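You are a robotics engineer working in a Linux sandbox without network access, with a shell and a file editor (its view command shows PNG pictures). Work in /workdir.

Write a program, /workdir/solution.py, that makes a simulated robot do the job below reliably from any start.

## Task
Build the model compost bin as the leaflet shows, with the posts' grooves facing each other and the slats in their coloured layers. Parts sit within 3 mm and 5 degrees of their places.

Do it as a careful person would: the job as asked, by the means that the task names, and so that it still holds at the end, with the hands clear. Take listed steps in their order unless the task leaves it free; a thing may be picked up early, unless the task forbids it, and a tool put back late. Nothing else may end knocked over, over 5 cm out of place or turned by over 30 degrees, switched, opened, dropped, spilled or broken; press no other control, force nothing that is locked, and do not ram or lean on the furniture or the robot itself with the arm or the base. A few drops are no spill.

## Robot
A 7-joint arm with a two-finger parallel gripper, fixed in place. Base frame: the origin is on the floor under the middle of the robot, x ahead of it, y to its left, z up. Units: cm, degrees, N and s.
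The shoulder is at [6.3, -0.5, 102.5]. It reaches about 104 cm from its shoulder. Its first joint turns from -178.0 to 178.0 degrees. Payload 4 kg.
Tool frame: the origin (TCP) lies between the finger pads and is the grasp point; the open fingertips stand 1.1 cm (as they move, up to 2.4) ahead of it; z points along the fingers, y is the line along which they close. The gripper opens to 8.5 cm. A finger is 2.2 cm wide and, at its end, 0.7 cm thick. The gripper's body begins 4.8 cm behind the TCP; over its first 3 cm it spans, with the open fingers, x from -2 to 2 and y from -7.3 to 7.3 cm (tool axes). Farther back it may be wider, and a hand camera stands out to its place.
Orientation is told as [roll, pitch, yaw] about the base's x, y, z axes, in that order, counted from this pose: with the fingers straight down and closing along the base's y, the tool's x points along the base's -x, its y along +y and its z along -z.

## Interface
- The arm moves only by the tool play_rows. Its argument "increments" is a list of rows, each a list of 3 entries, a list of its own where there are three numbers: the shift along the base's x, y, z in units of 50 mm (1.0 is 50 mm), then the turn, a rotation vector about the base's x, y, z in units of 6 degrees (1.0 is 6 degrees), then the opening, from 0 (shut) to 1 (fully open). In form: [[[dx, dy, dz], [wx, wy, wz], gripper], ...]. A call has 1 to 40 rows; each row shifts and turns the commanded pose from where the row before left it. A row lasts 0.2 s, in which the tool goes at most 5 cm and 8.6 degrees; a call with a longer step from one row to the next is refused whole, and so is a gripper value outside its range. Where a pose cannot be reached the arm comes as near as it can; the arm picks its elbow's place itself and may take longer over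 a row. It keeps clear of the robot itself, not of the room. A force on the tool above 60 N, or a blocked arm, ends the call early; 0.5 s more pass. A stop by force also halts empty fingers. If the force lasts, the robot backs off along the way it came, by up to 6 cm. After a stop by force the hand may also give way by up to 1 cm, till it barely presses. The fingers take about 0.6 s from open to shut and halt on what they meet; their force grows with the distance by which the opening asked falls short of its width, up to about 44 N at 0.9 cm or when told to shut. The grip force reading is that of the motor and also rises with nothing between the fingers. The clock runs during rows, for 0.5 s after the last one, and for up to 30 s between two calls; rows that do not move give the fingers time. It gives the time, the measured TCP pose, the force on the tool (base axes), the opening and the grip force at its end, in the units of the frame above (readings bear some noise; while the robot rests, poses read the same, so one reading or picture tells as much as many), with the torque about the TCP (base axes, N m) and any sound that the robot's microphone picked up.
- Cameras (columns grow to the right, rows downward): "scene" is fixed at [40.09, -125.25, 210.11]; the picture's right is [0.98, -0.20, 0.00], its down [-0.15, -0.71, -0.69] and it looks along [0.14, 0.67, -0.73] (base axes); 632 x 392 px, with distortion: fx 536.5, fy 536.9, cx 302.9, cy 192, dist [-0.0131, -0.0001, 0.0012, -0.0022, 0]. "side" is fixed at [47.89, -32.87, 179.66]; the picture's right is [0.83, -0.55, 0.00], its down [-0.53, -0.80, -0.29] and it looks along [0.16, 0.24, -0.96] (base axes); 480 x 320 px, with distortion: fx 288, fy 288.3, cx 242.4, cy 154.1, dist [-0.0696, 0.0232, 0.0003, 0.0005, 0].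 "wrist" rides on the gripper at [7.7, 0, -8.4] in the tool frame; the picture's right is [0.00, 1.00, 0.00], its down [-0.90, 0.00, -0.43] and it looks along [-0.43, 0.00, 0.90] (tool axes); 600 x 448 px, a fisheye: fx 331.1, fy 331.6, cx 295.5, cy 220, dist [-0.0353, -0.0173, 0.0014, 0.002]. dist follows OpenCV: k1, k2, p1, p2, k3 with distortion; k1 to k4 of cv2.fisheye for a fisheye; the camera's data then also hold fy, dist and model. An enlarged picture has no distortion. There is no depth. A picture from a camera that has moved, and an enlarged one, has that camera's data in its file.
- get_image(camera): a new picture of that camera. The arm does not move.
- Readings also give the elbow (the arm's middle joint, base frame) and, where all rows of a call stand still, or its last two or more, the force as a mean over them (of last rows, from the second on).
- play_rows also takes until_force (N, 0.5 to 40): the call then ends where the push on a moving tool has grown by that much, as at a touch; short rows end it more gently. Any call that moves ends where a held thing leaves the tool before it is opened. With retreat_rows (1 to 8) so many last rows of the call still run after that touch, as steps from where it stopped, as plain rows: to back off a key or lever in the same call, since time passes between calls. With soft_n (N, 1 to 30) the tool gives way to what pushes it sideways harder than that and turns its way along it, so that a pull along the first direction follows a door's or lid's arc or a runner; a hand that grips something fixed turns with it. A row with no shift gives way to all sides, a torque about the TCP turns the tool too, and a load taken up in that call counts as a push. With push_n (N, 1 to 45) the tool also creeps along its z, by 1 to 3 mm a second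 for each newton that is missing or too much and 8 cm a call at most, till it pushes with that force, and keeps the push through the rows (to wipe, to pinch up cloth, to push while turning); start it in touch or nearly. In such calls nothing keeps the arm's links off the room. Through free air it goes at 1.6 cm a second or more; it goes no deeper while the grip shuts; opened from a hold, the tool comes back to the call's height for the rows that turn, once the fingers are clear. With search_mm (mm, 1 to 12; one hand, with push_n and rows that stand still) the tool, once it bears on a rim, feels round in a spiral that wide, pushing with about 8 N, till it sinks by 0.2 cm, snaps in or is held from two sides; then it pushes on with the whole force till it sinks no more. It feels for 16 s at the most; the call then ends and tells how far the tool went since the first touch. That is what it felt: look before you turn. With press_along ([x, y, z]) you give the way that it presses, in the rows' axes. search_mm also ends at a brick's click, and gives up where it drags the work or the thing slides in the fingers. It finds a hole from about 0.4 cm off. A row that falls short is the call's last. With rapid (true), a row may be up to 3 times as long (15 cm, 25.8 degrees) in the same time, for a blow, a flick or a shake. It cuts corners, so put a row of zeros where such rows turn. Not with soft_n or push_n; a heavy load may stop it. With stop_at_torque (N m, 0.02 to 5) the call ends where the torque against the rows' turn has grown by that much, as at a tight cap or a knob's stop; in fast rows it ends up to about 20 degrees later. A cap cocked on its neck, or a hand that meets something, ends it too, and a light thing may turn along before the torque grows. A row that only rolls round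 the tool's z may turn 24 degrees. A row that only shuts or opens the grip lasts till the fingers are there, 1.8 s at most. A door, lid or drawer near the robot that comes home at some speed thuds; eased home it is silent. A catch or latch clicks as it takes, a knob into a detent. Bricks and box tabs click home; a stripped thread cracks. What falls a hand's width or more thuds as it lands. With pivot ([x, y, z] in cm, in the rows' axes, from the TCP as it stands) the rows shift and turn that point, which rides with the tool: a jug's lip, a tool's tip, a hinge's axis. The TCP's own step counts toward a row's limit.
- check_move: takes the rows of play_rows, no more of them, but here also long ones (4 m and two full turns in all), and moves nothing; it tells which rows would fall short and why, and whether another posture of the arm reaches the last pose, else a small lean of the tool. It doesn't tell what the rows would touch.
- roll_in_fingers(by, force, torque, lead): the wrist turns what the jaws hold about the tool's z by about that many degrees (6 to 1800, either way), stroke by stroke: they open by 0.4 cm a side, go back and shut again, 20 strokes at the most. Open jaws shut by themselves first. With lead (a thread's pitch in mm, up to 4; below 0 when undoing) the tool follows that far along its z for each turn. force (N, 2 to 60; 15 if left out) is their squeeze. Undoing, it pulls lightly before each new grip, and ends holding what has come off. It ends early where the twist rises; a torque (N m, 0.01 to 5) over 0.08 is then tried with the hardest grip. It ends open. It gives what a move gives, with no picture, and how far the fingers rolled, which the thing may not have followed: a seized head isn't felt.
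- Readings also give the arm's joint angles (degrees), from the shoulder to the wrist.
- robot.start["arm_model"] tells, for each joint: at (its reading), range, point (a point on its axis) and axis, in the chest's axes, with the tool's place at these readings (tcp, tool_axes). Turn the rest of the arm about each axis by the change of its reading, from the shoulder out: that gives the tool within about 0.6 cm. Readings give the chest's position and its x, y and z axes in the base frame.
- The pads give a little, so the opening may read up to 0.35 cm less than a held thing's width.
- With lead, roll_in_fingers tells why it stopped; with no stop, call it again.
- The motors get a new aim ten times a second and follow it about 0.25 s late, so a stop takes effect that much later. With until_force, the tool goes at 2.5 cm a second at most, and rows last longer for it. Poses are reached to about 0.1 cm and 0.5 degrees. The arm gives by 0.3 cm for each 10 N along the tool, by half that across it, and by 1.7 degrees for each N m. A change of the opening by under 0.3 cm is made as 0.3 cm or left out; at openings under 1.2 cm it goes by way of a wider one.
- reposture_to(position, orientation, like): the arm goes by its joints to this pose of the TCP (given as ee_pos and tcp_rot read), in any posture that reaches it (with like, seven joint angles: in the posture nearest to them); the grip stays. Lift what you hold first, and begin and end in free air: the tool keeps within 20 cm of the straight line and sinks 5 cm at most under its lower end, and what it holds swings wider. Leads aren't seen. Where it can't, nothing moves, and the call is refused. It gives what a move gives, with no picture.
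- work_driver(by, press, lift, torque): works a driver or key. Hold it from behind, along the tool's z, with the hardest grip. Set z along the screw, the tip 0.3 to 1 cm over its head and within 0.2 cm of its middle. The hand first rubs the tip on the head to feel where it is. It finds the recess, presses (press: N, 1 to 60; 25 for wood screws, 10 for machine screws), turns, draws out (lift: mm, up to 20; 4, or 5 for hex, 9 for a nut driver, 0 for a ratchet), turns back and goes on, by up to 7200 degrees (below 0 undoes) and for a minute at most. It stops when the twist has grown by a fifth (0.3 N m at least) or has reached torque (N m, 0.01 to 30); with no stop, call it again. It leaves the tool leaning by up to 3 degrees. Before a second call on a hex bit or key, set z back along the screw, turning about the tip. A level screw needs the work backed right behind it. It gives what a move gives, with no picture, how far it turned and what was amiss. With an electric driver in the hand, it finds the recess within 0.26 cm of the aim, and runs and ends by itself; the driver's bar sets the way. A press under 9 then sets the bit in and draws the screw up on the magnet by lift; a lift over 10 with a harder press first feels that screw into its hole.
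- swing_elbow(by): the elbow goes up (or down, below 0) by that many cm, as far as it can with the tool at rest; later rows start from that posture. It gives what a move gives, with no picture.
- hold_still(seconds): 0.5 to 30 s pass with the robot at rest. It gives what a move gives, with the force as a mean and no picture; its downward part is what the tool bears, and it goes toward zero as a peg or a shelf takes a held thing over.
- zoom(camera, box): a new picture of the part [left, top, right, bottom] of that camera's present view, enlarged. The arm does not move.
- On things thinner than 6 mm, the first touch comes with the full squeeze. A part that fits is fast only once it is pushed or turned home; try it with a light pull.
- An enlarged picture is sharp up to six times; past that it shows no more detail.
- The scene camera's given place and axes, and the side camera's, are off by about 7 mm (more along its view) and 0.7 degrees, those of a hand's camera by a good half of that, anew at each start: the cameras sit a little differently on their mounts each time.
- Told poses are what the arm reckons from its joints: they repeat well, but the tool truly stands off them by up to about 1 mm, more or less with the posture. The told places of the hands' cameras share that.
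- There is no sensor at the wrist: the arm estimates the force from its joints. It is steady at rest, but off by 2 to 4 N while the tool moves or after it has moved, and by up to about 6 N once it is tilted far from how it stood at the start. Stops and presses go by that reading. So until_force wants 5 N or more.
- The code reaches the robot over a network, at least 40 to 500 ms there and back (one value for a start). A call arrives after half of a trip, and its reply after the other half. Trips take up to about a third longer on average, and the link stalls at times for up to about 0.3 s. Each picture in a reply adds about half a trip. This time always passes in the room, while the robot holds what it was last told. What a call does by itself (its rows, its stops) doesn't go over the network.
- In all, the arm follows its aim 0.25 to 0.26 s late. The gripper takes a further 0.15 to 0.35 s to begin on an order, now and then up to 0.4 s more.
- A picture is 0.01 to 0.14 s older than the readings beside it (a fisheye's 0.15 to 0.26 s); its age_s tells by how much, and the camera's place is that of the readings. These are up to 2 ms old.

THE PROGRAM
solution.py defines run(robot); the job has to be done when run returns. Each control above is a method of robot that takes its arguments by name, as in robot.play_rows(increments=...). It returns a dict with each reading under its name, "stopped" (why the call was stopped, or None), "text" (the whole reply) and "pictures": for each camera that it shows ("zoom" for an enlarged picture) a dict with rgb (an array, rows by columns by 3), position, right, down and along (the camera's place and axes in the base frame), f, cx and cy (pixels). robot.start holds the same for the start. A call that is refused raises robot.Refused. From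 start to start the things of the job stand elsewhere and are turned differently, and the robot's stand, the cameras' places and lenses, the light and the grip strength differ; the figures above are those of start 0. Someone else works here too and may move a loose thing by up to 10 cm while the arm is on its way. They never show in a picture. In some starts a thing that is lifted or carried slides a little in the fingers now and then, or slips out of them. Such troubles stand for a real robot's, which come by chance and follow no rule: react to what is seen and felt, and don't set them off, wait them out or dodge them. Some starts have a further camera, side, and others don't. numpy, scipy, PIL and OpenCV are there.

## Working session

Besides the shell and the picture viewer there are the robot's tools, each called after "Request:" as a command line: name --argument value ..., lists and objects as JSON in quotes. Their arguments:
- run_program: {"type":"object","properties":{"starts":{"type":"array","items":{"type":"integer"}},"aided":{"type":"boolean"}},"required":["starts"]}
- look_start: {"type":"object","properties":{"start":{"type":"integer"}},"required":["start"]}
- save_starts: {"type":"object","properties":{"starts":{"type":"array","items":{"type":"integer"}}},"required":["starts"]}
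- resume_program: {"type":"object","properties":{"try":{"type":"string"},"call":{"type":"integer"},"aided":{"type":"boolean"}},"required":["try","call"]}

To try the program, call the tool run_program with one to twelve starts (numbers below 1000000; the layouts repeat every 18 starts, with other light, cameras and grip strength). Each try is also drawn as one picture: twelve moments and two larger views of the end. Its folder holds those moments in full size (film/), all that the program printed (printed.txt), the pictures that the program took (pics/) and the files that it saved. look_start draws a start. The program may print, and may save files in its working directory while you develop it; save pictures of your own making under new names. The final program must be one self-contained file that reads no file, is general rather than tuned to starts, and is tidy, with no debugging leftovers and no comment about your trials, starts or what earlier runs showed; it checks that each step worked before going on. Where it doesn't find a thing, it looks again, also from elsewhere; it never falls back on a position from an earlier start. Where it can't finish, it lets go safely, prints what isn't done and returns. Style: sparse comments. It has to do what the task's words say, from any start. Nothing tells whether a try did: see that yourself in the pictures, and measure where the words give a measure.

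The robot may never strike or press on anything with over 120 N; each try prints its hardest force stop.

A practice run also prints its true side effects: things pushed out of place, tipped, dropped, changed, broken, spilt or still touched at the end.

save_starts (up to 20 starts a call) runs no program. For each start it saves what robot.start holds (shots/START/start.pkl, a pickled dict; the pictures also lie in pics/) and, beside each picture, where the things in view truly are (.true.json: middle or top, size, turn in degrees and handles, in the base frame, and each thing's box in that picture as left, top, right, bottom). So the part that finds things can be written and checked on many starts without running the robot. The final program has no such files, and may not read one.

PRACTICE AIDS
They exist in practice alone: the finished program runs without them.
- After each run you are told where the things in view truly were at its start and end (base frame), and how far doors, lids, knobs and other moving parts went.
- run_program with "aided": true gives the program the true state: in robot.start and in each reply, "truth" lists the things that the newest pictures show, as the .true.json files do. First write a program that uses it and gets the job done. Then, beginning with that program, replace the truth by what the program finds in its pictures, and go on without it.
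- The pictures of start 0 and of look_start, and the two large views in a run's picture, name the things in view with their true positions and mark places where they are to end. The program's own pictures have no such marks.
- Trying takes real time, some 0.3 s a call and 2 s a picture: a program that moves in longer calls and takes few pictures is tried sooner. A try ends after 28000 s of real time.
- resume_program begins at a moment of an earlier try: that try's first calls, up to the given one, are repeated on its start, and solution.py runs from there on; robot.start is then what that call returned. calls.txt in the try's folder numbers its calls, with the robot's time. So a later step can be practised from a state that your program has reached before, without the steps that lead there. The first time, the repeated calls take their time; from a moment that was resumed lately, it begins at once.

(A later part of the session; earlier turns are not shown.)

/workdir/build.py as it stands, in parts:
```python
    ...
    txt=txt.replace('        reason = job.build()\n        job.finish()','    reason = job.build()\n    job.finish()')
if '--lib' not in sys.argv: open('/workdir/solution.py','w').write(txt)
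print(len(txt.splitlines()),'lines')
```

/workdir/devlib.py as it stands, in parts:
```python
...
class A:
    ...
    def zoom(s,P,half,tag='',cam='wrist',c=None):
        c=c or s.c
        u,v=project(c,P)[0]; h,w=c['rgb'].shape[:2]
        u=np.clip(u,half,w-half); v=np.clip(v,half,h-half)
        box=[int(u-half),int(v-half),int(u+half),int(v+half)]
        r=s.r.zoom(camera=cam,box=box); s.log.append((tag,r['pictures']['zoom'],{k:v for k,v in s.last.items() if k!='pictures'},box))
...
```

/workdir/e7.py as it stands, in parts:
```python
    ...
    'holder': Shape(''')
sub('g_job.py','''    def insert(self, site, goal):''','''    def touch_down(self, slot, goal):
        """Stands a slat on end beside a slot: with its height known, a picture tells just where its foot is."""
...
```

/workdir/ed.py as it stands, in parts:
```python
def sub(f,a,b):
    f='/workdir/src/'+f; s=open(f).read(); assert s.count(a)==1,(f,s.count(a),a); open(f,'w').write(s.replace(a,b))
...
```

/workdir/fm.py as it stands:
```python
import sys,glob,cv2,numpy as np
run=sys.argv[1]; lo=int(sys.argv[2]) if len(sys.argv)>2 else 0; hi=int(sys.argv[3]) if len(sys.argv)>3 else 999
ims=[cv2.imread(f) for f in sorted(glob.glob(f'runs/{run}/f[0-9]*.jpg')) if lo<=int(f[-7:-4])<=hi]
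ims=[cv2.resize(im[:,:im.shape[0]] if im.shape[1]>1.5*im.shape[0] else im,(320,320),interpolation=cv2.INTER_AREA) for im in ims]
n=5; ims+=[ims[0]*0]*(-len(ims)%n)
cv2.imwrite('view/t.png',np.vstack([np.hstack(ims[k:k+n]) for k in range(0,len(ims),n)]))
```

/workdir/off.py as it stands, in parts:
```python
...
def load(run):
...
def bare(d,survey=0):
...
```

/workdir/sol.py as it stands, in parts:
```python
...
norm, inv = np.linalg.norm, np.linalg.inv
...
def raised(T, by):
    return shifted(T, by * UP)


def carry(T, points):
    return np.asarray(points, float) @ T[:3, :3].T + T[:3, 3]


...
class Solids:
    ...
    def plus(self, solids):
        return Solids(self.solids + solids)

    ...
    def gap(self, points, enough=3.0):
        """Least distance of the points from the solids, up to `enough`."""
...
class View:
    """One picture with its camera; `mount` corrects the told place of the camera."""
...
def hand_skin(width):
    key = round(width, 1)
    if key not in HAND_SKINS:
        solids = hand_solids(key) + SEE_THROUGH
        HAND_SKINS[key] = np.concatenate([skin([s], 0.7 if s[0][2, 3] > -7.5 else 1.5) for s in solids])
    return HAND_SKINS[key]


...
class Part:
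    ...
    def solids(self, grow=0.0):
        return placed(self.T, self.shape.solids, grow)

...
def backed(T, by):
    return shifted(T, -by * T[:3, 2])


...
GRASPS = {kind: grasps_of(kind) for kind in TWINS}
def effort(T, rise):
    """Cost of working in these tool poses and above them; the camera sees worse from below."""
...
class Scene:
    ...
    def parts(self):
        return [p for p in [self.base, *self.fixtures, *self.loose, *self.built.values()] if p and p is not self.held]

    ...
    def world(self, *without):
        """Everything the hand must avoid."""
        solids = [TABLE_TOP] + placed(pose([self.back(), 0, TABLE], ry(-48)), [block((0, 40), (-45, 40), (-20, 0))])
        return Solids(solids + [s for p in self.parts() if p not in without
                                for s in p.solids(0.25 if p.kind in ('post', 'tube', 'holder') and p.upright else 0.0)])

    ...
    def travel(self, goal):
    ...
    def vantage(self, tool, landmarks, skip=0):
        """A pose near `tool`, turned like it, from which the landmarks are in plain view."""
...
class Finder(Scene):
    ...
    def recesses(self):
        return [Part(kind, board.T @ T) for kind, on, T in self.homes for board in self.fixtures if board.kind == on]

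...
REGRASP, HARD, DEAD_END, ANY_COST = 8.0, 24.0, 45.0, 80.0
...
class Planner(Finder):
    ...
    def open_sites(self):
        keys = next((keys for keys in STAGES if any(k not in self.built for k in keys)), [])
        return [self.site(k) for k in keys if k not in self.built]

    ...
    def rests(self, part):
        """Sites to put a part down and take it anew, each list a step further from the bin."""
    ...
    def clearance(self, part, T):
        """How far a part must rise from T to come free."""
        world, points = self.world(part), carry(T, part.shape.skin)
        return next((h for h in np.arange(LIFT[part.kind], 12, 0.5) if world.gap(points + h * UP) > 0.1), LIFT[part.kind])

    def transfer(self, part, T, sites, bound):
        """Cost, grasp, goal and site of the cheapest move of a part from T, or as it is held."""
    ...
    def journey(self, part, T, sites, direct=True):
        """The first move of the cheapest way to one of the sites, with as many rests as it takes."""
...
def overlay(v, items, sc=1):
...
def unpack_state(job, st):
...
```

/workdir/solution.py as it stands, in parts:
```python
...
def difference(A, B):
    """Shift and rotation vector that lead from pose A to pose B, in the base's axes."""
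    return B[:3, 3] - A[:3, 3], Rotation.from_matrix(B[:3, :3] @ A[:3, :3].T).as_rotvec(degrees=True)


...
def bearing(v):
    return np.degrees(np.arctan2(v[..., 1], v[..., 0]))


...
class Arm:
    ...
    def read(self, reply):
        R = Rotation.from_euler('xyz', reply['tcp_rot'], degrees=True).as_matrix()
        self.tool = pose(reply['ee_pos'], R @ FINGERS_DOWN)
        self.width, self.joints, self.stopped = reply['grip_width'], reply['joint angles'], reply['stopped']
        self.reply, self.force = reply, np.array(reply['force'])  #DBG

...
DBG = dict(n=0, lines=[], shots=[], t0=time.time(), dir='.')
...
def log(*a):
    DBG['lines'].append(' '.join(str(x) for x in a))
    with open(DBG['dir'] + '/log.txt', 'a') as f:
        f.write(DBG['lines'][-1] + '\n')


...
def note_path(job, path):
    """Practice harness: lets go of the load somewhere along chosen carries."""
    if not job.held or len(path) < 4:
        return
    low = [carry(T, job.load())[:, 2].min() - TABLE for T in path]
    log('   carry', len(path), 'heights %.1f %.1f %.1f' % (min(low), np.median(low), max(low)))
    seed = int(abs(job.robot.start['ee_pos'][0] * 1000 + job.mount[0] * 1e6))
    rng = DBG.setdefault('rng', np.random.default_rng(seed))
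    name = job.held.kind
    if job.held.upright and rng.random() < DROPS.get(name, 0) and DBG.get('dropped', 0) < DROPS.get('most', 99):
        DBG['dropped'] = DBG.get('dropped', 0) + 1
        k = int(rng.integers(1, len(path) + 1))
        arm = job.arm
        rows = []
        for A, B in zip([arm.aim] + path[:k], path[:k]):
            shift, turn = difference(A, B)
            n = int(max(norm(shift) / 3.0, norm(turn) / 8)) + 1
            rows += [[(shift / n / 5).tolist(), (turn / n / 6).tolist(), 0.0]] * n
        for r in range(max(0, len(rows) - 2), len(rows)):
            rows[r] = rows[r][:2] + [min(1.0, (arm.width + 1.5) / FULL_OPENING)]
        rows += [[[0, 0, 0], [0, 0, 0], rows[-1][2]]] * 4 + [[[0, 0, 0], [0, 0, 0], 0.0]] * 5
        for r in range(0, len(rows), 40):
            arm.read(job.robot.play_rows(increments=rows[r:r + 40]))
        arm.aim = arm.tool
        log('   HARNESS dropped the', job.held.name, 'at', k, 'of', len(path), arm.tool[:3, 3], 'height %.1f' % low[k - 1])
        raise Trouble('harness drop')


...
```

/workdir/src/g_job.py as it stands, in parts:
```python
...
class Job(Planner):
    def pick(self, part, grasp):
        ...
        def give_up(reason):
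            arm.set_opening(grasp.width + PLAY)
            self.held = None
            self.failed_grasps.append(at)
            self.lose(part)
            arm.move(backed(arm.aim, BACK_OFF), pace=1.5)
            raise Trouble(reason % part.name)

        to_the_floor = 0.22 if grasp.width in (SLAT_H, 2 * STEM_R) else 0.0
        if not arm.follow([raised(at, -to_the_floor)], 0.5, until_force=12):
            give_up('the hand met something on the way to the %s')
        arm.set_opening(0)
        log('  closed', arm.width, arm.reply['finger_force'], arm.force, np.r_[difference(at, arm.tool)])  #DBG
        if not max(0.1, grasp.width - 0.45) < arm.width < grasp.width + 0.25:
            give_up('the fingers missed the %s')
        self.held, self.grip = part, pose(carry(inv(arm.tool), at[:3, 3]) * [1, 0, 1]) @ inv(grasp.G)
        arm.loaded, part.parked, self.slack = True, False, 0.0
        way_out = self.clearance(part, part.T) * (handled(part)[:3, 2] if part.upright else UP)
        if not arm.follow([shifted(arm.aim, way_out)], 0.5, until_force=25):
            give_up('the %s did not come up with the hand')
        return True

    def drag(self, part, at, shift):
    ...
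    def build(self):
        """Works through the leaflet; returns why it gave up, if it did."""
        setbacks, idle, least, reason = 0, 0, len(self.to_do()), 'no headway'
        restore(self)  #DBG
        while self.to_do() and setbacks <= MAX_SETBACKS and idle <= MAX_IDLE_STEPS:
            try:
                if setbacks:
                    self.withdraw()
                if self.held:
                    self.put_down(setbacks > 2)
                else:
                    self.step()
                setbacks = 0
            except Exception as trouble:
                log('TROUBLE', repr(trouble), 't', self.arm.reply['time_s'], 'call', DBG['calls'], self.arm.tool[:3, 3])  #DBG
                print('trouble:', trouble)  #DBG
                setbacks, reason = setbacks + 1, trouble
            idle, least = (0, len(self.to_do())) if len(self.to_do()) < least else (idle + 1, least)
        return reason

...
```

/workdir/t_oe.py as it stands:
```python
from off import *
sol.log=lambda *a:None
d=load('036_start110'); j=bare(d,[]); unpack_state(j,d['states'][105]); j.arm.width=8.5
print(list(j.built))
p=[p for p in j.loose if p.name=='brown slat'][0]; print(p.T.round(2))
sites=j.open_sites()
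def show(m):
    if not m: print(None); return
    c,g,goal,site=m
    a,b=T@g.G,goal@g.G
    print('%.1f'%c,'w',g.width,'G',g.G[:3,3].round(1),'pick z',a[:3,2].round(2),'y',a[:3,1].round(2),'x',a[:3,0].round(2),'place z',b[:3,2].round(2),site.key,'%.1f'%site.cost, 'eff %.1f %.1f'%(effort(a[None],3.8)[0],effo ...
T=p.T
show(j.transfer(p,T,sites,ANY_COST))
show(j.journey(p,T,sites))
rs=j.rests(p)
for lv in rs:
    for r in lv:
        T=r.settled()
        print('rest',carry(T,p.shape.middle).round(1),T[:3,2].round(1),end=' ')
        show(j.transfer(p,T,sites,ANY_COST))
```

```bash
cd /workdir; cat >> t_oe.py <<'E'
print('----')
T=p.T
lv=list(j.rests(p))
for L in lv:
    show(j.transfer(p,T,L,ANY_COST))
g=GRASPS['slat']; e=effort(T@g.G,3.8)+g.cost
w=j.world(p); around=w.plus(p.solids())
for k in [k for k in np.argsort(e) if g.width[k]<1 and np.isfinite(e[k])][::12][:25]:
    A=T@g.G[k]
    print('%.1f'%e[k],g.G[k][:3,3].round(1),A[:3,2].round(2),A[:3,0].round(2),[round(w.gap(carry(backed(A,b),hand_skin(2.0))),2) for b in (0,2.5,5)],[round(around.gap(carry(backed(A,b),hand_skin(2.0))),2) for b in (0,2.5,5)])
E
python t_oe.py | sed -n '/----/,$p'
```

```text
----
12.6 w 0.6 G [ 5.2 -0.   3.8] pick z [-0.16 -0.57 -0.81] y [ 0.98 -0.02 -0.18] x [-0.09  0.82 -0.56] place z [ 0.   -0.82 -0.57] None 0.0 eff 3.9 2.6
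0.7 w 3.2 G [ 2.2 -0.4  1.6] pick z [ 0.16  0.   -0.99] y [-0.02 -1.   -0.  ] x [ 0.99 -0.02  0.16] place z [ 0.34  0.   -0.94] None 0.0 eff 0.2 0.3
8.5 w 3.2 G [ 4.1 -1.8  1.6] pick z [ 0.25 -0.   -0.97] y [0.02 1.   0.  ] x [-0.97  0.02 -0.25] place z [ 0.45  0.78 -0.42] None 0.0 eff 0.9 3.5
1.9 [ 1.3 -0.   3. ] [-0.18 -0.42 -0.89] [ 0.06 -0.91  0.41] [3.0, 3.0, 3.0] [np.float64(0.14), np.float64(0.7), np.float64(0.7)]
2.1 [ 0.7 -0.   3.1] [-0.17 -0.49 -0.85] [ 0.07 -0.87  0.49] [3.0, 3.0, 3.0] [np.float64(0.58), np.float64(0.7), np.float64(0.74)]
2.2 [-0.2 -0.   0.2] [-0.16  0.43 -0.89] [0.1  0.9  0.42] [np.float64(1.56), np.float64(1.79), 3.0] [np.float64(0.03), np.float64(0.7), np.float64(0.7)]
2.4 [ 1.2 -0.   3.4] [-0.17 -0.49 -0.85] [ 0.07 -0.87  0.49] [3.0, 3.0, 3.0] [np.float64(0.7), np.float64(0.7), np.float64(0.89)]
2.5 [ 1.3 -0.   3.6] [-0.18 -0.42 -0.89] [ 0.06 -0.91  0.41] [3.0, 3.0, 3.0] [np.float64(0.63), np.float64(0.7), np.float64(0.86)]
2.5 [ 1.8 -0.  -0.4] [-0.16  0.43 -0.89] [0.1  0.9  0.42] [np.float64(1.89), 3.0, 3.0] [np.float64(0.7), np.float64(0.7), np.float64(0.86)]
2.6 [ 2.3 -0.   3.6] [-0.18 -0.42 -0.89] [ 0.06 -0.91  0.41] [3.0, 3.0, 3.0] [np.float64(0.7), np.float64(0.7), np.float64(0.86)]
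2.7 [ 0.6 -0.   3.3] [-0.16 -0.64 -0.76] [ 0.1  -0.77  0.63] [3.0, 3.0, 3.0] [np.float64(0.7), np.float64(0.7), np.float64(1.17)]
2.7 [ 2.7 -0.  -0. ] [-0.14  0.58 -0.8 ] [0.12 0.81 0.57] [np.float64(1.17), np.float64(2.6), 3.0] [np.float64(0.7), np.float64(0.7), np.float64(0.92)]
2.8 [ 0.8 -0.   3. ] [-0.18 -0.42 -0.89] [-0.06  0.91 -0.41] [3.0, 3.0, 3.0] [np.float64(0.03), np.float64(0.7), np.float64(0.7)]
2.8 [ 2.2 -0.  -0.3] [-0.14  0.58 -0.8 ] [0.12 0.81 0.57] [np.float64(0.73), np.float64(2.1), 3.0] [np.float64(0.7), np.float64(0.7), np.float64(1.14)]
2.9 [ 0.2 -0.  -0.5] [-0.15  0.51 -0.85] [0.11 0.86 0.49] [np.float64(0.28), np.float64(1.09), 3.0] [np.float64(0.28), np.float64(0.7), np.float64(1.1)]
3.0 [-0.8 -0.   3.2] [-0.16 -0.57 -0.81] [ 0.09 -0.82  0.56] [np.float64(1.71), 3.0, 3.0] [np.float64(0.7), np.float64(0.7), np.float64(0.92)]
3.0 [-0.8 -0.  -0. ] [-0.14  0.58 -0.8 ] [0.12 0.81 0.57] [np.float64(-0.38), np.float64(-0.4), np.float64(1.16)] [np.float64(-0.38), np.float64(-0.4), np.float64(0.92)]
3.0 [-0.4 -0.  -0.1] [-0.13  0.65 -0.75] [0.14 0.76 0.63] [np.float64(-0.94), np.float64(-0.97), np.float64(0.51)] [np.float64(-0.94), np.float64(-0.97), np.float64(0.51)]
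3.1 [ 1.8 -0.   3.3] [-0.18 -0.42 -0.89] [-0.06  0.91 -0.41] [3.0, 3.0, 3.0] [np.float64(0.7), np.float64(0.7), np.float64(0.73)]
3.1 [-1.3 -0.   0.1] [-0.15  0.51 -0.85] [0.11 0.86 0.49] [np.float64(0.26), np.float64(0.25), np.float64(1.74)] [np.float64(0.26), np.float64(0.25), np.float64(0.74)]
3.1 [2.8 0.  0.2] [-0.16  0.43 -0.89] [-0.1  -0.9  -0.42] [np.float64(0.62), np.float64(2.84), 3.0] [np.float64(0.62), np.float64(0.7), np.float64(0.7)]
3.2 [ 0.3  0.  -0.1] [-0.16  0.43 -0.89] [-0.1  -0.9  -0.42] [np.float64(-1.3), np.float64(0.38), np.float64(2.66)] [np.float64(-1.3), np.float64(0.38), np.float64(0.73)]
3.3 [ 2.7 -0.   3.8] [-0.16 -0.57 -0.81] [ 0.09 -0.82  0.56] [3.0, 3.0, 3.0] [np.float64(0.7), np.float64(0.7), np.float64(1.39)]
3.3 [-1.7 -0.   0.2] [-0.16  0.43 -0.89] [0.1  0.9  0.42] [np.float64(0.8), np.float64(0.98), np.float64(2.25)] [np.float64(0.03), np.float64(0.7), np.float64(0.7)]
3.3 [ 3.7 -0.   3.2] [-0.16 -0.57 -0.81] [ 0.09 -0.82  0.56] [3.0, 3.0, 3.0] [np.float64(0.7), np.float64(0.7), np.float64(0.92)]
3.4 [ 2.5 -0.  -0.2] [-0.11  0.71 -0.69] [0.15 0.7  0.7 ] [np.float64(-0.34), np.float64(0.53), np.float64(2.28)] [np.float64(-0.34), np.float64(0.53), np.float64(1.44)]
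3.4 [-0.2 -0.   3.3] [-0.18 -0.42 -0.89] [-0.06  0.91 -0.41] [np.float64(2.28), 3.0, 3.0] [np.float64(0.32), np.float64(0.7), np.float64(0.73)]
3.4 [ 0.1 -0.  -0.7] [-0.13  0.65 -0.75] [0.14 0.76 0.63] [np.float64(-0.9), np.float64(-0.87), np.float64(1.04)] [np.float64(-0.9), np.float64(-0.87), np.float64(1.04)]
```

```bash
cd /workdir; sed -n 486,503p runs/036_start110/calls.txt; python - <<'E'
from ed import *
sub('g_job.py',"""            give_up('the %s did not come up with the hand')
""","""            give_up('the %s did not come up with the hand')
        log('  lifted', arm.width, arm.force, arm.reply['wrist_torque'], np.r_[difference(arm.aim, arm.tool)])  #DBG
""")
E
python build.py --resume 036_start110 105 --stop 9
python - <<'E'
t=open('/workdir/solution.py').read()
t=t.replace("        log('  lifted',","        self.robot.get_image(camera='wrist'); self.robot.zoom(camera='scene', box=[150,100,420,370])\n        log('  lifted',")
t=t.replace("        log('  closed',","        self.robot.get_image(camera='wrist'); self.robot.zoom(camera='scene', box=[150,100,420,370])\n        log('  closed',")
t=t.replace("                print('trouble:', trouble)  #DBG","                self.robot.get_image(camera='wrist'); self.robot.zoom(camera='scene', box=[150,100,420,370]); return trouble")
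t=t.replace("    if not job.held or len(path) < 4:\n        return\n","    if not job.held or len(path) < 4:\n        return\n    for T in path: log('     p',T[:3,3],T[:3,2],bearing(T[:3,0]))\n")
open('/workdir/solution.py','w').write(t)
E
```

```text
486 1143.0 s zoom
487 1146.0 s play_rows
488 1147.4 s play_rows
489 1147.7 s zoom
490 1164.9 s play_rows
491 1171.9 s play_rows
492 1173.6 s swing_elbow
493 1175.5 s play_rows
494 1175.8 s zoom
495 1178.1 s play_rows
496 1178.4 s zoom
497 1182.1 s play_rows
498 1184.1 s play_rows
499 1186.9 s play_rows
500 1190.1 s play_rows
501 1191.9 s play_rows
502 1197.6 s play_rows
503 1200.0 s play_rows
state of call 105 built 8
2373 lines
```

Request:
resume_program --try "036_start110" --call 489

```text
start 110: the program ran to its end; ended at 1189 s after 14 calls; force stops 0; side effects: none; picture: runs/037_start110/film.png
truly, at the start (base frame, cm): compost bin base middle [58.7, -4.3, 75.1], turned -89.0 degrees; brown slat middle [68.5, 16.0, 76.0], turned -90.0 degrees; brown slat middle [73.5, 16.0, 76.0], turned -90.0 degrees; brown slat middle [48.5, 16.0, 76.0], turned -90.0 degrees; brown slat middle [53.5, 16.0, 76.0], turned -90.0 degrees; green slat middle [53.5, 31.7, 76.0], turned -90.0 degrees; green slat middle [58.5, 31.7, 76.0], turned -90.0 degrees; green slat middle [63.5, 31.7, 76.0], turned -90.0 degrees; green slat middle [63.5, 16.0, 76.0], turned -90.0 degrees; yellow slat middle [48.5, 31.7, 76.0], turned -90.0 degrees; yellow slat middle [73.5, 31.7, 76.0], turned -90.0 degrees; yellow slat middle [58.5, 16.0, 76.0], turned -90.0 degrees; yellow slat middle [68.5, 31.7, 76.0], turned -90.0 degrees; grooved post middle [45.7, -22.7, 79.9], turned 0.0 degrees; grooved post middle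 [45.7, -29.5, 79.9], turned -90.0 degrees; grooved post middle [45.7, -36.3, 79.9], turned 180.0 degrees
truly, at the end (base frame, cm): compost bin base middle [58.7, -4.3, 75.1], turned -89.0 degrees; brown slat middle [48.5, 15.8, 80.7], turned -1.0 degrees; brown slat middle [65.8, -4.3, 77.8], turned -90.0 degrees; brown slat middle [58.8, -11.3, 77.8], turned 0.0 degrees; brown slat middle [51.7, -4.4, 77.8], turned 91.0 degrees; green slat middle [53.5, 31.7, 76.0], turned -90.0 degrees; green slat middle [58.5, 31.7, 76.0], turned -90.0 degrees; green slat middle [63.5, 31.7, 76.0], turned -90.0 degrees; green slat middle [63.5, 16.0, 76.0], turned -90.0 degrees; yellow slat middle [48.5, 31.7, 76.0], turned -90.0 degrees; yellow slat middle [73.5, 31.7, 76.0], turned -90.0 degrees; yellow slat middle [58.5, 16.0, 76.0], turned -90.0 degrees; yellow slat middle [68.5, 31.7, 76.0], turned -90.0 degrees; grooved post middle [51.8, -11.4, 80.3], turned 1.0 degrees; grooved post middle [65.7, 2.7, 80.3], turned -179.0 degrees; grooved post middle [51.7, 2.6, 80.3], turned -90.0 degrees
built 8 real 36 s waiting 20 sim 1189.3 pics 3
Not done (the brown slat is not where it was): brown slat, green slat, green slat, green slat, green slat, yellow slat, yellow slat, yellow slat, yellow slat, lid, thermometer
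```

```bash
cd /workdir; cat runs/037_start110/log.txt | cut -c1-200; python fm.py 037_start110 1 4
```

```text
== rest z90 [48.64 17.6 ] brown slat [49.76 15.88 80.53] z90 cost 16.3 leans -9 -20 w 3.2 [ 2.19 -0.43  1.6 ] t 1147.1 real 15 call 1
   elbow [-5.7, 36.5, -40.8, 85.0, 31.6, 60.8, 136.7]
        colour brown slat 0.21 edges 0.17
        colour brown slat 0.35 edges 0.04
  [001] refit brown slat share 0.07 shot 2 [49.8  14.27 80.52] -2.0 moved [ 0.08 -0.01 -0.01  0.   -0.05  0.54]
        colour brown slat 0.22 edges 0.13
        colour brown slat 0.51 edges 0.18
        colour brown slat 0.04 edges 0.13
        colour brown slat 0.44 edges 0.16
        colour brown slat 0.52 edges 0.09
  [002] refit brown slat share 0.15 shot 2 [48.95 15.72 80.53] 0.5 moved [-0.77  1.44 -0.   -0.   -0.    3.05]
        colour brown slat 0.51 edges 0.17
        colour brown slat 0.58 edges 0.22
  [003] refit brown slat share 0.20 shot 3 [49.92 13.81 80.53] -1.1 moved [ 0.2  -0.47 -0.   -0.    0.    1.44]
        colour brown slat 0.54 edges 0.22
        colour brown slat 0.63 edges 0.22
        colour brown slat 0.62 edges 0.17
        colour brown slat 0.63 edges 0.26
        colour brown slat 0.62 edges 0.22
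  [004] refit brown slat share 0.26 shot 3 [49.67 13.63 80.53] -9.5 moved [-0.05 -0.66 -0.    0.01  0.01 -6.94]
TROUBLE Trouble('the brown slat is not where it was') t 1177.7 call 8 [53.85 19.24 90.78]
```

View /workdir/view/t.png

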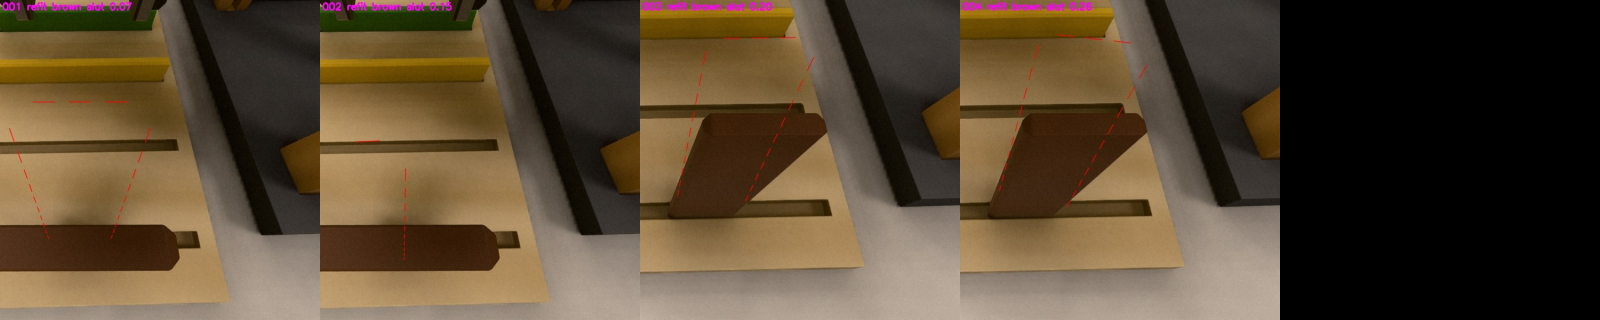

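```bash
cd /workdir; cat > t_a2.py <<'E'
from off import *
d=load('036_start110'); j=bare(d,[]); unpack_state(j,d['states'][105])
ims=[]
for k in (30,31,32,33,34,35):
    v=d['view'](k)
    im=overlay(v,[(p.shape,p.T,[],(255,0,0)) for p in j.parts() if p.kind in('rack','slat')]+[(r.shape,r.T,[],(0,0,255)) for r in j.recesses()])
    ims.append(cv2.resize(im,(500,500)))
cv2.imwrite('view/t.png',np.vstack([np.hstack(ims[:3]),np.hstack(ims[3:])]))
p=[p for p in j.loose if p.name=='brown slat'][0]
E
python t_a2.py
```

```text
(no output)
```

View /workdir/view/t.png

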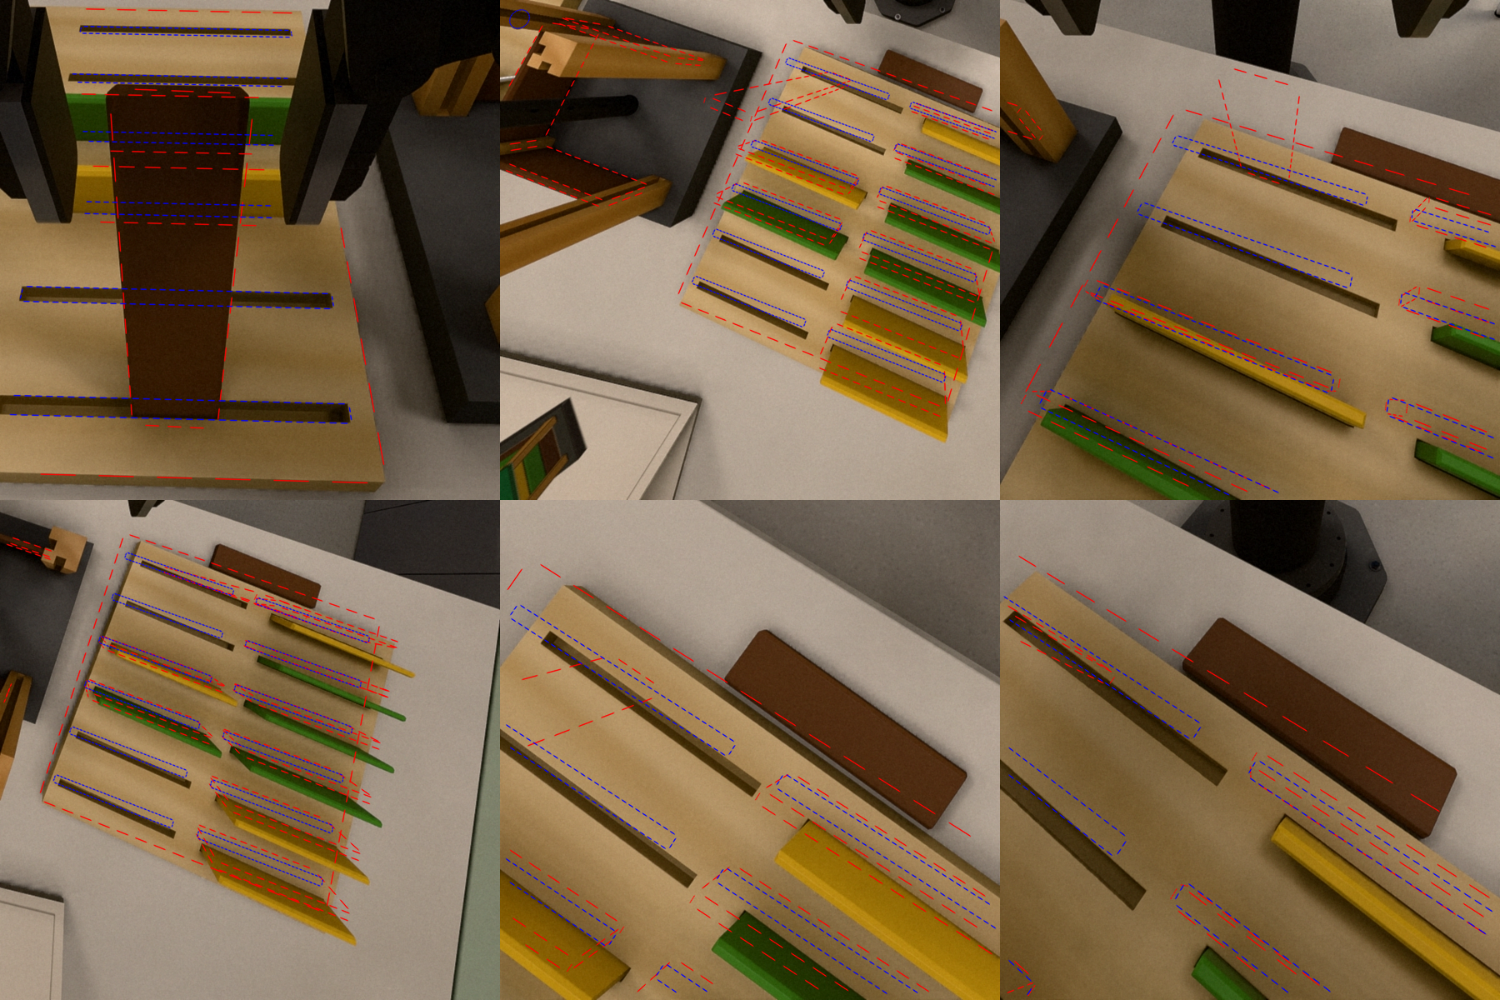

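```bash
cd /workdir; cat > t_a3.py <<'E'
from off import *
sol.log=lambda *a:None
d=load('036_start110'); j=bare(d,[]); unpack_state(j,d['states'][105]); j.arm.width=8.5
p=[p for p in j.loose if p.name=='brown slat'][0]
m=j.journey(p,p.T,j.open_sites())
at=p.T@m[1].G
print(at.round(2), j.clearance(p,p.T))
j.held=p; j.grip=inv(m[1].G); j.arm.width=3.2
j.arm.tool=raised(at,j.clearance(p,p.T))
j.lens=d['view'](30); 
shot=pickle.load(open('shots/0/start.pkl','rb'))['pictures']['wrist']; j.lens=View(shot,j.mount)
def mv(*path,pace=0):
    for T in path: print(T[:3,3].round(1),T[:3,2].round(2),round(float(bearing(T[:3,0]))), carry(T,j.load())[:,2].min().round(1))
j.arm.move=mv; j.arm.raise_elbow=lambda:None
sol.note_path=lambda *a:None
j.travel(j.vantage(raised(m[2],0.8)@inv(j.grip),m[3].landmarks))
E
python t_a3.py
```

```text
[[-0.99  0.02  0.16 49.73]
 [ 0.02  1.    0.   15.87]
 [-0.16  0.   -0.99 82.76]
 [ 0.    0.    0.    1.  ]] 3.8
[49.7 15.9 86.6] [ 0.16  0.   -0.99] 179 78.0
[51.  16.  85.5] [ 0.16 -0.   -0.99] 177 76.9
[52.2 16.  85.5] [ 0.14 -0.01 -0.99] 168 76.9
[52.8 16.  85.4] [ 0.09 -0.02 -1.  ] 152 77.0
[53.  16.  85.4] [ 0.03 -0.03 -1.  ] 130 77.0
[53.  16.  85.4] [-0.04 -0.03 -1.  ] 106 77.0
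[53.  16.  85.5] [-0.1  -0.03 -0.99] 82 77.1
[53.  16.  85.6] [-0.17 -0.03 -0.98] 59 77.0
[53.  16.  85.6] [-0.24 -0.02 -0.97] 36 76.9
[52.8 16.  85.6] [-0.3  -0.01 -0.95] 15 77.0
[51.8 16.  85.6] [-0.34 -0.   -0.94] 3 77.0
[50.2 16.  85.5] [-0.34 -0.   -0.94] 0 76.9
[49.1 16.  86.2] [-0.34  0.   -0.94] 0 77.7
[49.1 16.  86.2] [-0.34  0.   -0.94] 0 77.7
```

```bash
cd /workdir; cat fm.py; python - <<'E'
import cv2,numpy as np
ims=[cv2.resize(cv2.imread('runs/036_start110/f%03d.jpg'%k),(500,500)) for k in (5,6,10,14,18,22)]
cv2.imwrite('view/t.png',np.vstack([np.hstack(ims[:3]),np.hstack(ims[3:])]))
E
grep -n "^    h \|settled\|foot\|lowered" runs/036_start110/log.txt | head -30 | cut -c1-200; cat src/b_vision.py | sed -n 95,238p
```

```text
import sys,glob,cv2,numpy as np
run=sys.argv[1]; lo=int(sys.argv[2]) if len(sys.argv)>2 else 0; hi=int(sys.argv[3]) if len(sys.argv)>3 else 999
ims=[cv2.imread(f) for f in sorted(glob.glob(f'runs/{run}/f[0-9]*.jpg')) if lo<=int(f[-7:-4])<=hi]
ims=[cv2.resize(im[:,:im.shape[0]] if im.shape[1]>1.5*im.shape[0] else im,(320,320),interpolation=cv2.INTER_AREA) for im in ims]
n=5; ims+=[ims[0]*0]*(-len(ims)%n)
cv2.imwrite('view/t.png',np.vstack([np.hstack(ims[k:k+n]) for k in range(0,len(ims),n)]))
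29:  [006] foot share 0.76 shot 10 [50.31 15.84 75.18] 89.1 moved [ 0.22 -0.02  0.15  0.    0.   -0.79]
30:   settled 1 0.025
32:    h -0.25 [0. 0. 0. 0. 0. 0.] [-1.  -0.3  3. ] [-0.27, -0.1, 0.32]
33:  lowered to 0.81 (0, 0)
40:  [010] foot share 0.81 shot 14 [50.2  15.92 75.18] 90.3 moved [ 0.16 -0.    0.28 -0.   -0.    0.42]
41:   settled 2 0.027
43:    h -0.25 [0. 0. 0. 0. 0. 0.] [-2.1  0.2  2.1] [-0.42, -0.3, 0.32]
44:  lowered to 0.77 (0, 0)
51:  [014] foot share 0.67 shot 18 [51.41 16.13 75.18] 90.4 moved [ 1.26  0.19  0.17 -0.   -0.    0.46]
52:   settled 0 0.038
54:    h -0.25 [0. 0. 0. 0. 0. 0.] [-0.6 -1.   3. ] [-0.22, -0.03, 0.14]
55:  lowered to 0.78 (1, 0)
62:  [018] foot share 0.84 shot 22 [48.79 15.68 75.18] 89.6 moved [-1.36 -0.25  0.28  0.    0.   -0.31]
63:   settled 0 0.044
65:    h -0.25 [0. 0. 0. 0. 0. 0.] [-1.3 -0.4  2.6] [-0.26, -0.08, 0.22]
66:  lowered to 0.78 (-1, 0)
73:  [022] foot share 0.95 shot 26 [50.38 15.95 75.18] 89.7 moved [ 0.19  0.01  0.34  0.    0.   -0.16]
74:   settled 0 0.017
75:    h -0.25 [-0.04  0.01  0.27 -0.18 -0.01 -0.18] [-2.3 -2.6  7.2] [-0.16, -0.23, 0.13]
76:  lowered to -0.01 (0, 0.7)
162:   settled 0 0.046
163:    h -0.25 [ 0.01  0.12  0.39 -0.16 -0.31  0.15] [0.6 2.  5.2] [-0.38, 0.14, 0.09]
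164:  lowered to 0.15 (0, 0)
    x = np.array(x, float)
    for _ in range(rounds):
        r = residual(x)
        J = np.stack([(residual(x + 1e-3 * np.eye(len(x))[k]) - r) / 1e-3 for k in free], 1)
        w = weight / (1 + (r / noise) ** 2) / (2 * noise) ** 2
        x[free] -= np.linalg.solve(J.T @ (J * w[:, None]) + np.diag(sigma[free] ** -2.0),
                                   J.T @ (w * r) + x[free] * sigma[free] ** -2.0)
    return x


def fit(views, shape, T, sigma, others=(), reach=0.3, frame=None):
    """Pose of a shape by its edges, and the share of its edges that the pictures confirm.

    `sigma` is the spread of the guess T along and about the axes of `frame`."""
    frame = pose(carry(T, shape.middle)) if frame is None else frame
    rest, x, sigma = inv(frame) @ T, np.zeros(6), np.array(sigma, float)
    finest = 2.5 / max(v.scale(frame[:3, 3]) for v in views)
    for window in [max(finest, reach / 2 ** k) for k in range(5)]:
        T = nudged(frame, x) @ rest
        seen = [(v, lines) for v in views for lines in [v.visible(shape, T, others)] if len(lines)]
        if sum(len(lines) for _, lines in seen) < 8:
            return T, 0.0
        matches = [v.match(carry(T, lines), window) for v, lines in seen]

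        def residual(y):
            S = nudged(frame, y) @ rest
            return np.concatenate([v.misfit(carry(S, lines), m) for (v, lines), m in zip(seen, matches)])

        x = descend(residual, x, sigma, np.concatenate([m[3] for m in matches]), window / 4)
    contrast = np.concatenate([m[2] for m in matches])
    close = np.abs(residual(x)) < np.concatenate([0.025 + 0.6 / v.scale(carry(T, l.mean(1))) for v, l in seen])
    return nudged(frame, x) @ rest, float(np.mean(close & (contrast > 3.5)))


def scan(views, shape, guesses, span, step, others=(), keep=3, plane=np.eye(3)[:2]):
    """The best few poses among the guesses, each shifted over a grid in a plane, judged by edges."""
    ticks = np.arange(-round(span / step), round(span / step) + 1) * step
    shifts = np.array(list(itertools.product(ticks, ticks))) @ plane
    found = []
    for T in guesses:
        total, count = np.zeros(len(shifts)), 10
        for v in views:
            lines = carry(T, v.visible(shape, T, others))
            if not len(lines):
                continue
            lines = lines[::1 + len(lines) // 90]
            uv, middle = v.project(lines), lines.mean(1)
            ny, nx = (unit(uv[:, 1] - uv[:, 0]) * [-1, 1]).T
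            tensor = v.sample(v.gradients(0.6 * step * v.scale(middle[0])), v.project(middle + shifts[:, None]))
            across = (tensor * np.stack([nx * nx, 2 * nx * ny, ny * ny], 1)).sum(2)
            energy = tensor[..., 0] + tensor[..., 2]
            total += ((2 * across - energy) / (energy + 60) * (energy / (energy + 1000) + 1) / 2).sum(1)
            count += len(lines)
        found.append((total.max() / count, shifted(T, shifts[total.argmax()])))
    return [T for _, T in sorted(found, key=lambda f: -f[0])[:keep]]


def fit_held(views, shape, T, sigma, pads, levelled=False):
    """Pose of a held part: as it was taken or levelled, unless a slide along the pads fits clearly better."""
    shifts = sorted(np.r_[-0.45:0.5:0.15], key=abs) if levelled else [0]
    firm = max((fit(views, shape, T @ pose([x, 0, 0]), sigma * [0.3, 1, 0.2, 1, 0.1, 1], (), 0.15, pads) for x in shifts),
               key=lambda f: f[1])
    if firm[1] > (0.74 if levelled else 0.95):
        return firm

    def pivoted(angles):
        return [pads @ turned(ry(a)) @ inv(pads) @ T for a in angles]

    def merit(found):
        change = np.r_[difference(np.eye(4), inv(pads) @ found[0] @ inv(T) @ pads)] / sigma
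        return found[1] - 0.1 * np.log1p(0.1 * norm(change[::2]) ** 2)

    plane = pads[:3, [0, 2]].T
    near, far = pivoted(np.r_[-18:19:1.5]), pivoted(np.r_[19.5:39:1.5, -19.5:-39:-1.5])
    sunk = [shifted(S, 2.4 * plane[1]) for S in near]
    guesses = [T] + [S for around, span in ((near, 0.5), (near, 1.4), (far, 0.7), (sunk, 1.2))
                     for S in scan(views, shape, around, span, span / 16, (), 3, plane)]
    slid = max((fit(views, shape, S, sigma, (), 0.15, pads) for S in guesses), key=merit)
    if slid[1] < 0.7:
        slid = max([slid] + [fit(views, shape, S, sigma * [1, 3, 1, 6, 1, 6], (), 0.4, pads) for S in guesses], key=merit)
    log('     tight %.2f loose %.2f' % (firm[1], slid[1]), np.r_[difference(np.eye(4), inv(pads) @ slid[0] @ inv(T) @ pads)])  #DBG
    return slid if merit(slid) > firm[1] + 0.05 else firm


def swings(T, axis, angles):
    """The thermometer's pose turned about the middle of its dial."""
    return [T @ pose(DIAL_H / 2 * UP, spin(a * axis @ T[:3, :3])) @ pose(-DIAL_H / 2 * UP) for a in angles]


def fit_tip(view, T, across):
    """The thermometer's pose, swung till its stem ends where the picture shows it to, and its share of edges."""
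    shape = SHAPES['thermometer']
    poses = sorted(swings(T, across, np.arange(-13, 13.1, 0.25)),
                   key=lambda S: norm(view.project(carry(S, -STEM_L * UP)) - view.project(T[:3, 3])))
    tips = np.array([carry(S, -STEM_L * UP) for S in poses])
    uv = view.project(tips[:, None] + np.outer([-0.42, -0.34, 0.34, 0.42, -0.12, -0.06, 0, 0.06, 0.12], across))
    colours = np.log(view.sample(cv2.GaussianBlur(view.image, (0, 0), 1.2), uv) + 25)
    contrast = np.minimum(*(norm(colours[:, 4:] - colours[:, k:k + 2].mean(1, keepdims=True), axis=2) for k in (0, 2)))
    shown = view.covers(uv).all(1) & ~Solids(placed(T, shape.solids[:1], 0.1)).hide(view.eye, tips)
    stem = np.where(shown, np.clip(np.sort(contrast)[:, -2:].mean(1) / 0.12 - 1, 0, 1), 0.5)
    ending = np.correlate(stem, np.repeat([0.1, -0.1], 10))
    DBG['tip'] = stem, ending, ending.argmax()  #DBG
    if ending.max() < 0.6:
        return T, 0.0
    k = ending.argmax() + 7
    sight = unit(tips[k] - view.eye)
    frame = pose(tips[k], np.stack([np.cross(across, sight), across, sight], 1))
    return fit([view], shape, poses[k], [0.01, 0.1, 0.3, 1.5, 2.0, 0.01], (), 0.15, frame)


def fit_by_tip(view, T, sigma, pads):
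    """Pose of the thermometer held by its dial, which alone tells too little of where the stem points."""
    shape, across = SHAPES['thermometer'], pads[:3, 1]
    near, found = range(-16, 17, 2), []
    for angles, span in (([0], 0.15), (near, 0.3), (near, 1.2), (range(-60, -16, 2), 1.2), (range(18, 61, 2), 1.2)):
        for S in scan([view], shape, swings(T, across, angles), span, 0.075, (), 2, pads[:3, [0, 2]].T):
            found.append(fit_tip(view, fit([view], shape, S, sigma * [1, 1, 1, 1, 0.2, 1], (), 0.15, pads)[0], across))
    log('     by tip', [('%.2f' % s, '%.1f' % (difference(T, S)[1] @ across)) for S, s in found])  #DBG
    return max(found, key=lambda f: f[1] - 0.08 * norm((f[0] - T)[:3, 3]))


def calibrate(views, base, mount, others=()):
    """Error of the camera's mount and pose of the base, from pictures of the base."""
    shape = SHAPES['base']
    flat = [2, 2, 1, 0.2, 0.2, 5]
    seen = []
    for v in views:
        guesses = [raised(base, h) @ turned(rz(a)) for a in range(-4, 5, 2) for h in (-2, -1, 0, 1, 2)]
        guesses = scan([v.remount(mount)], shape, guesses, 2.0, 0.15, others)
        T, share = max((fit([v], shape, S, [1, 1, 2, 2, 2, 3], others) for S in guesses), key=lambda f: f[1])
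        if share > 0.6:
            lines = v.visible(shape, T, others)
            seen.append((v, lines, v.match(carry(T, lines), 0.1)))
    if len(seen) < 4:
        return None

    def residual(x):
        T = nudged(base, x[6:])
        return np.concatenate([v.remount(x[:6]).misfit(carry(T, lines), m) for v, lines, m in seen])

    x = np.r_[mount, np.zeros(6)]
    for noise in (1.0, 0.3, 0.1, 0.04):
        x = descend(residual, x, np.array([1.0] * 6 + flat), np.concatenate([m[3] for *_, m in seen]), noise)
    return x[:6], nudged(base, x[6:]), float(np.median(np.abs(residual(x))))
```

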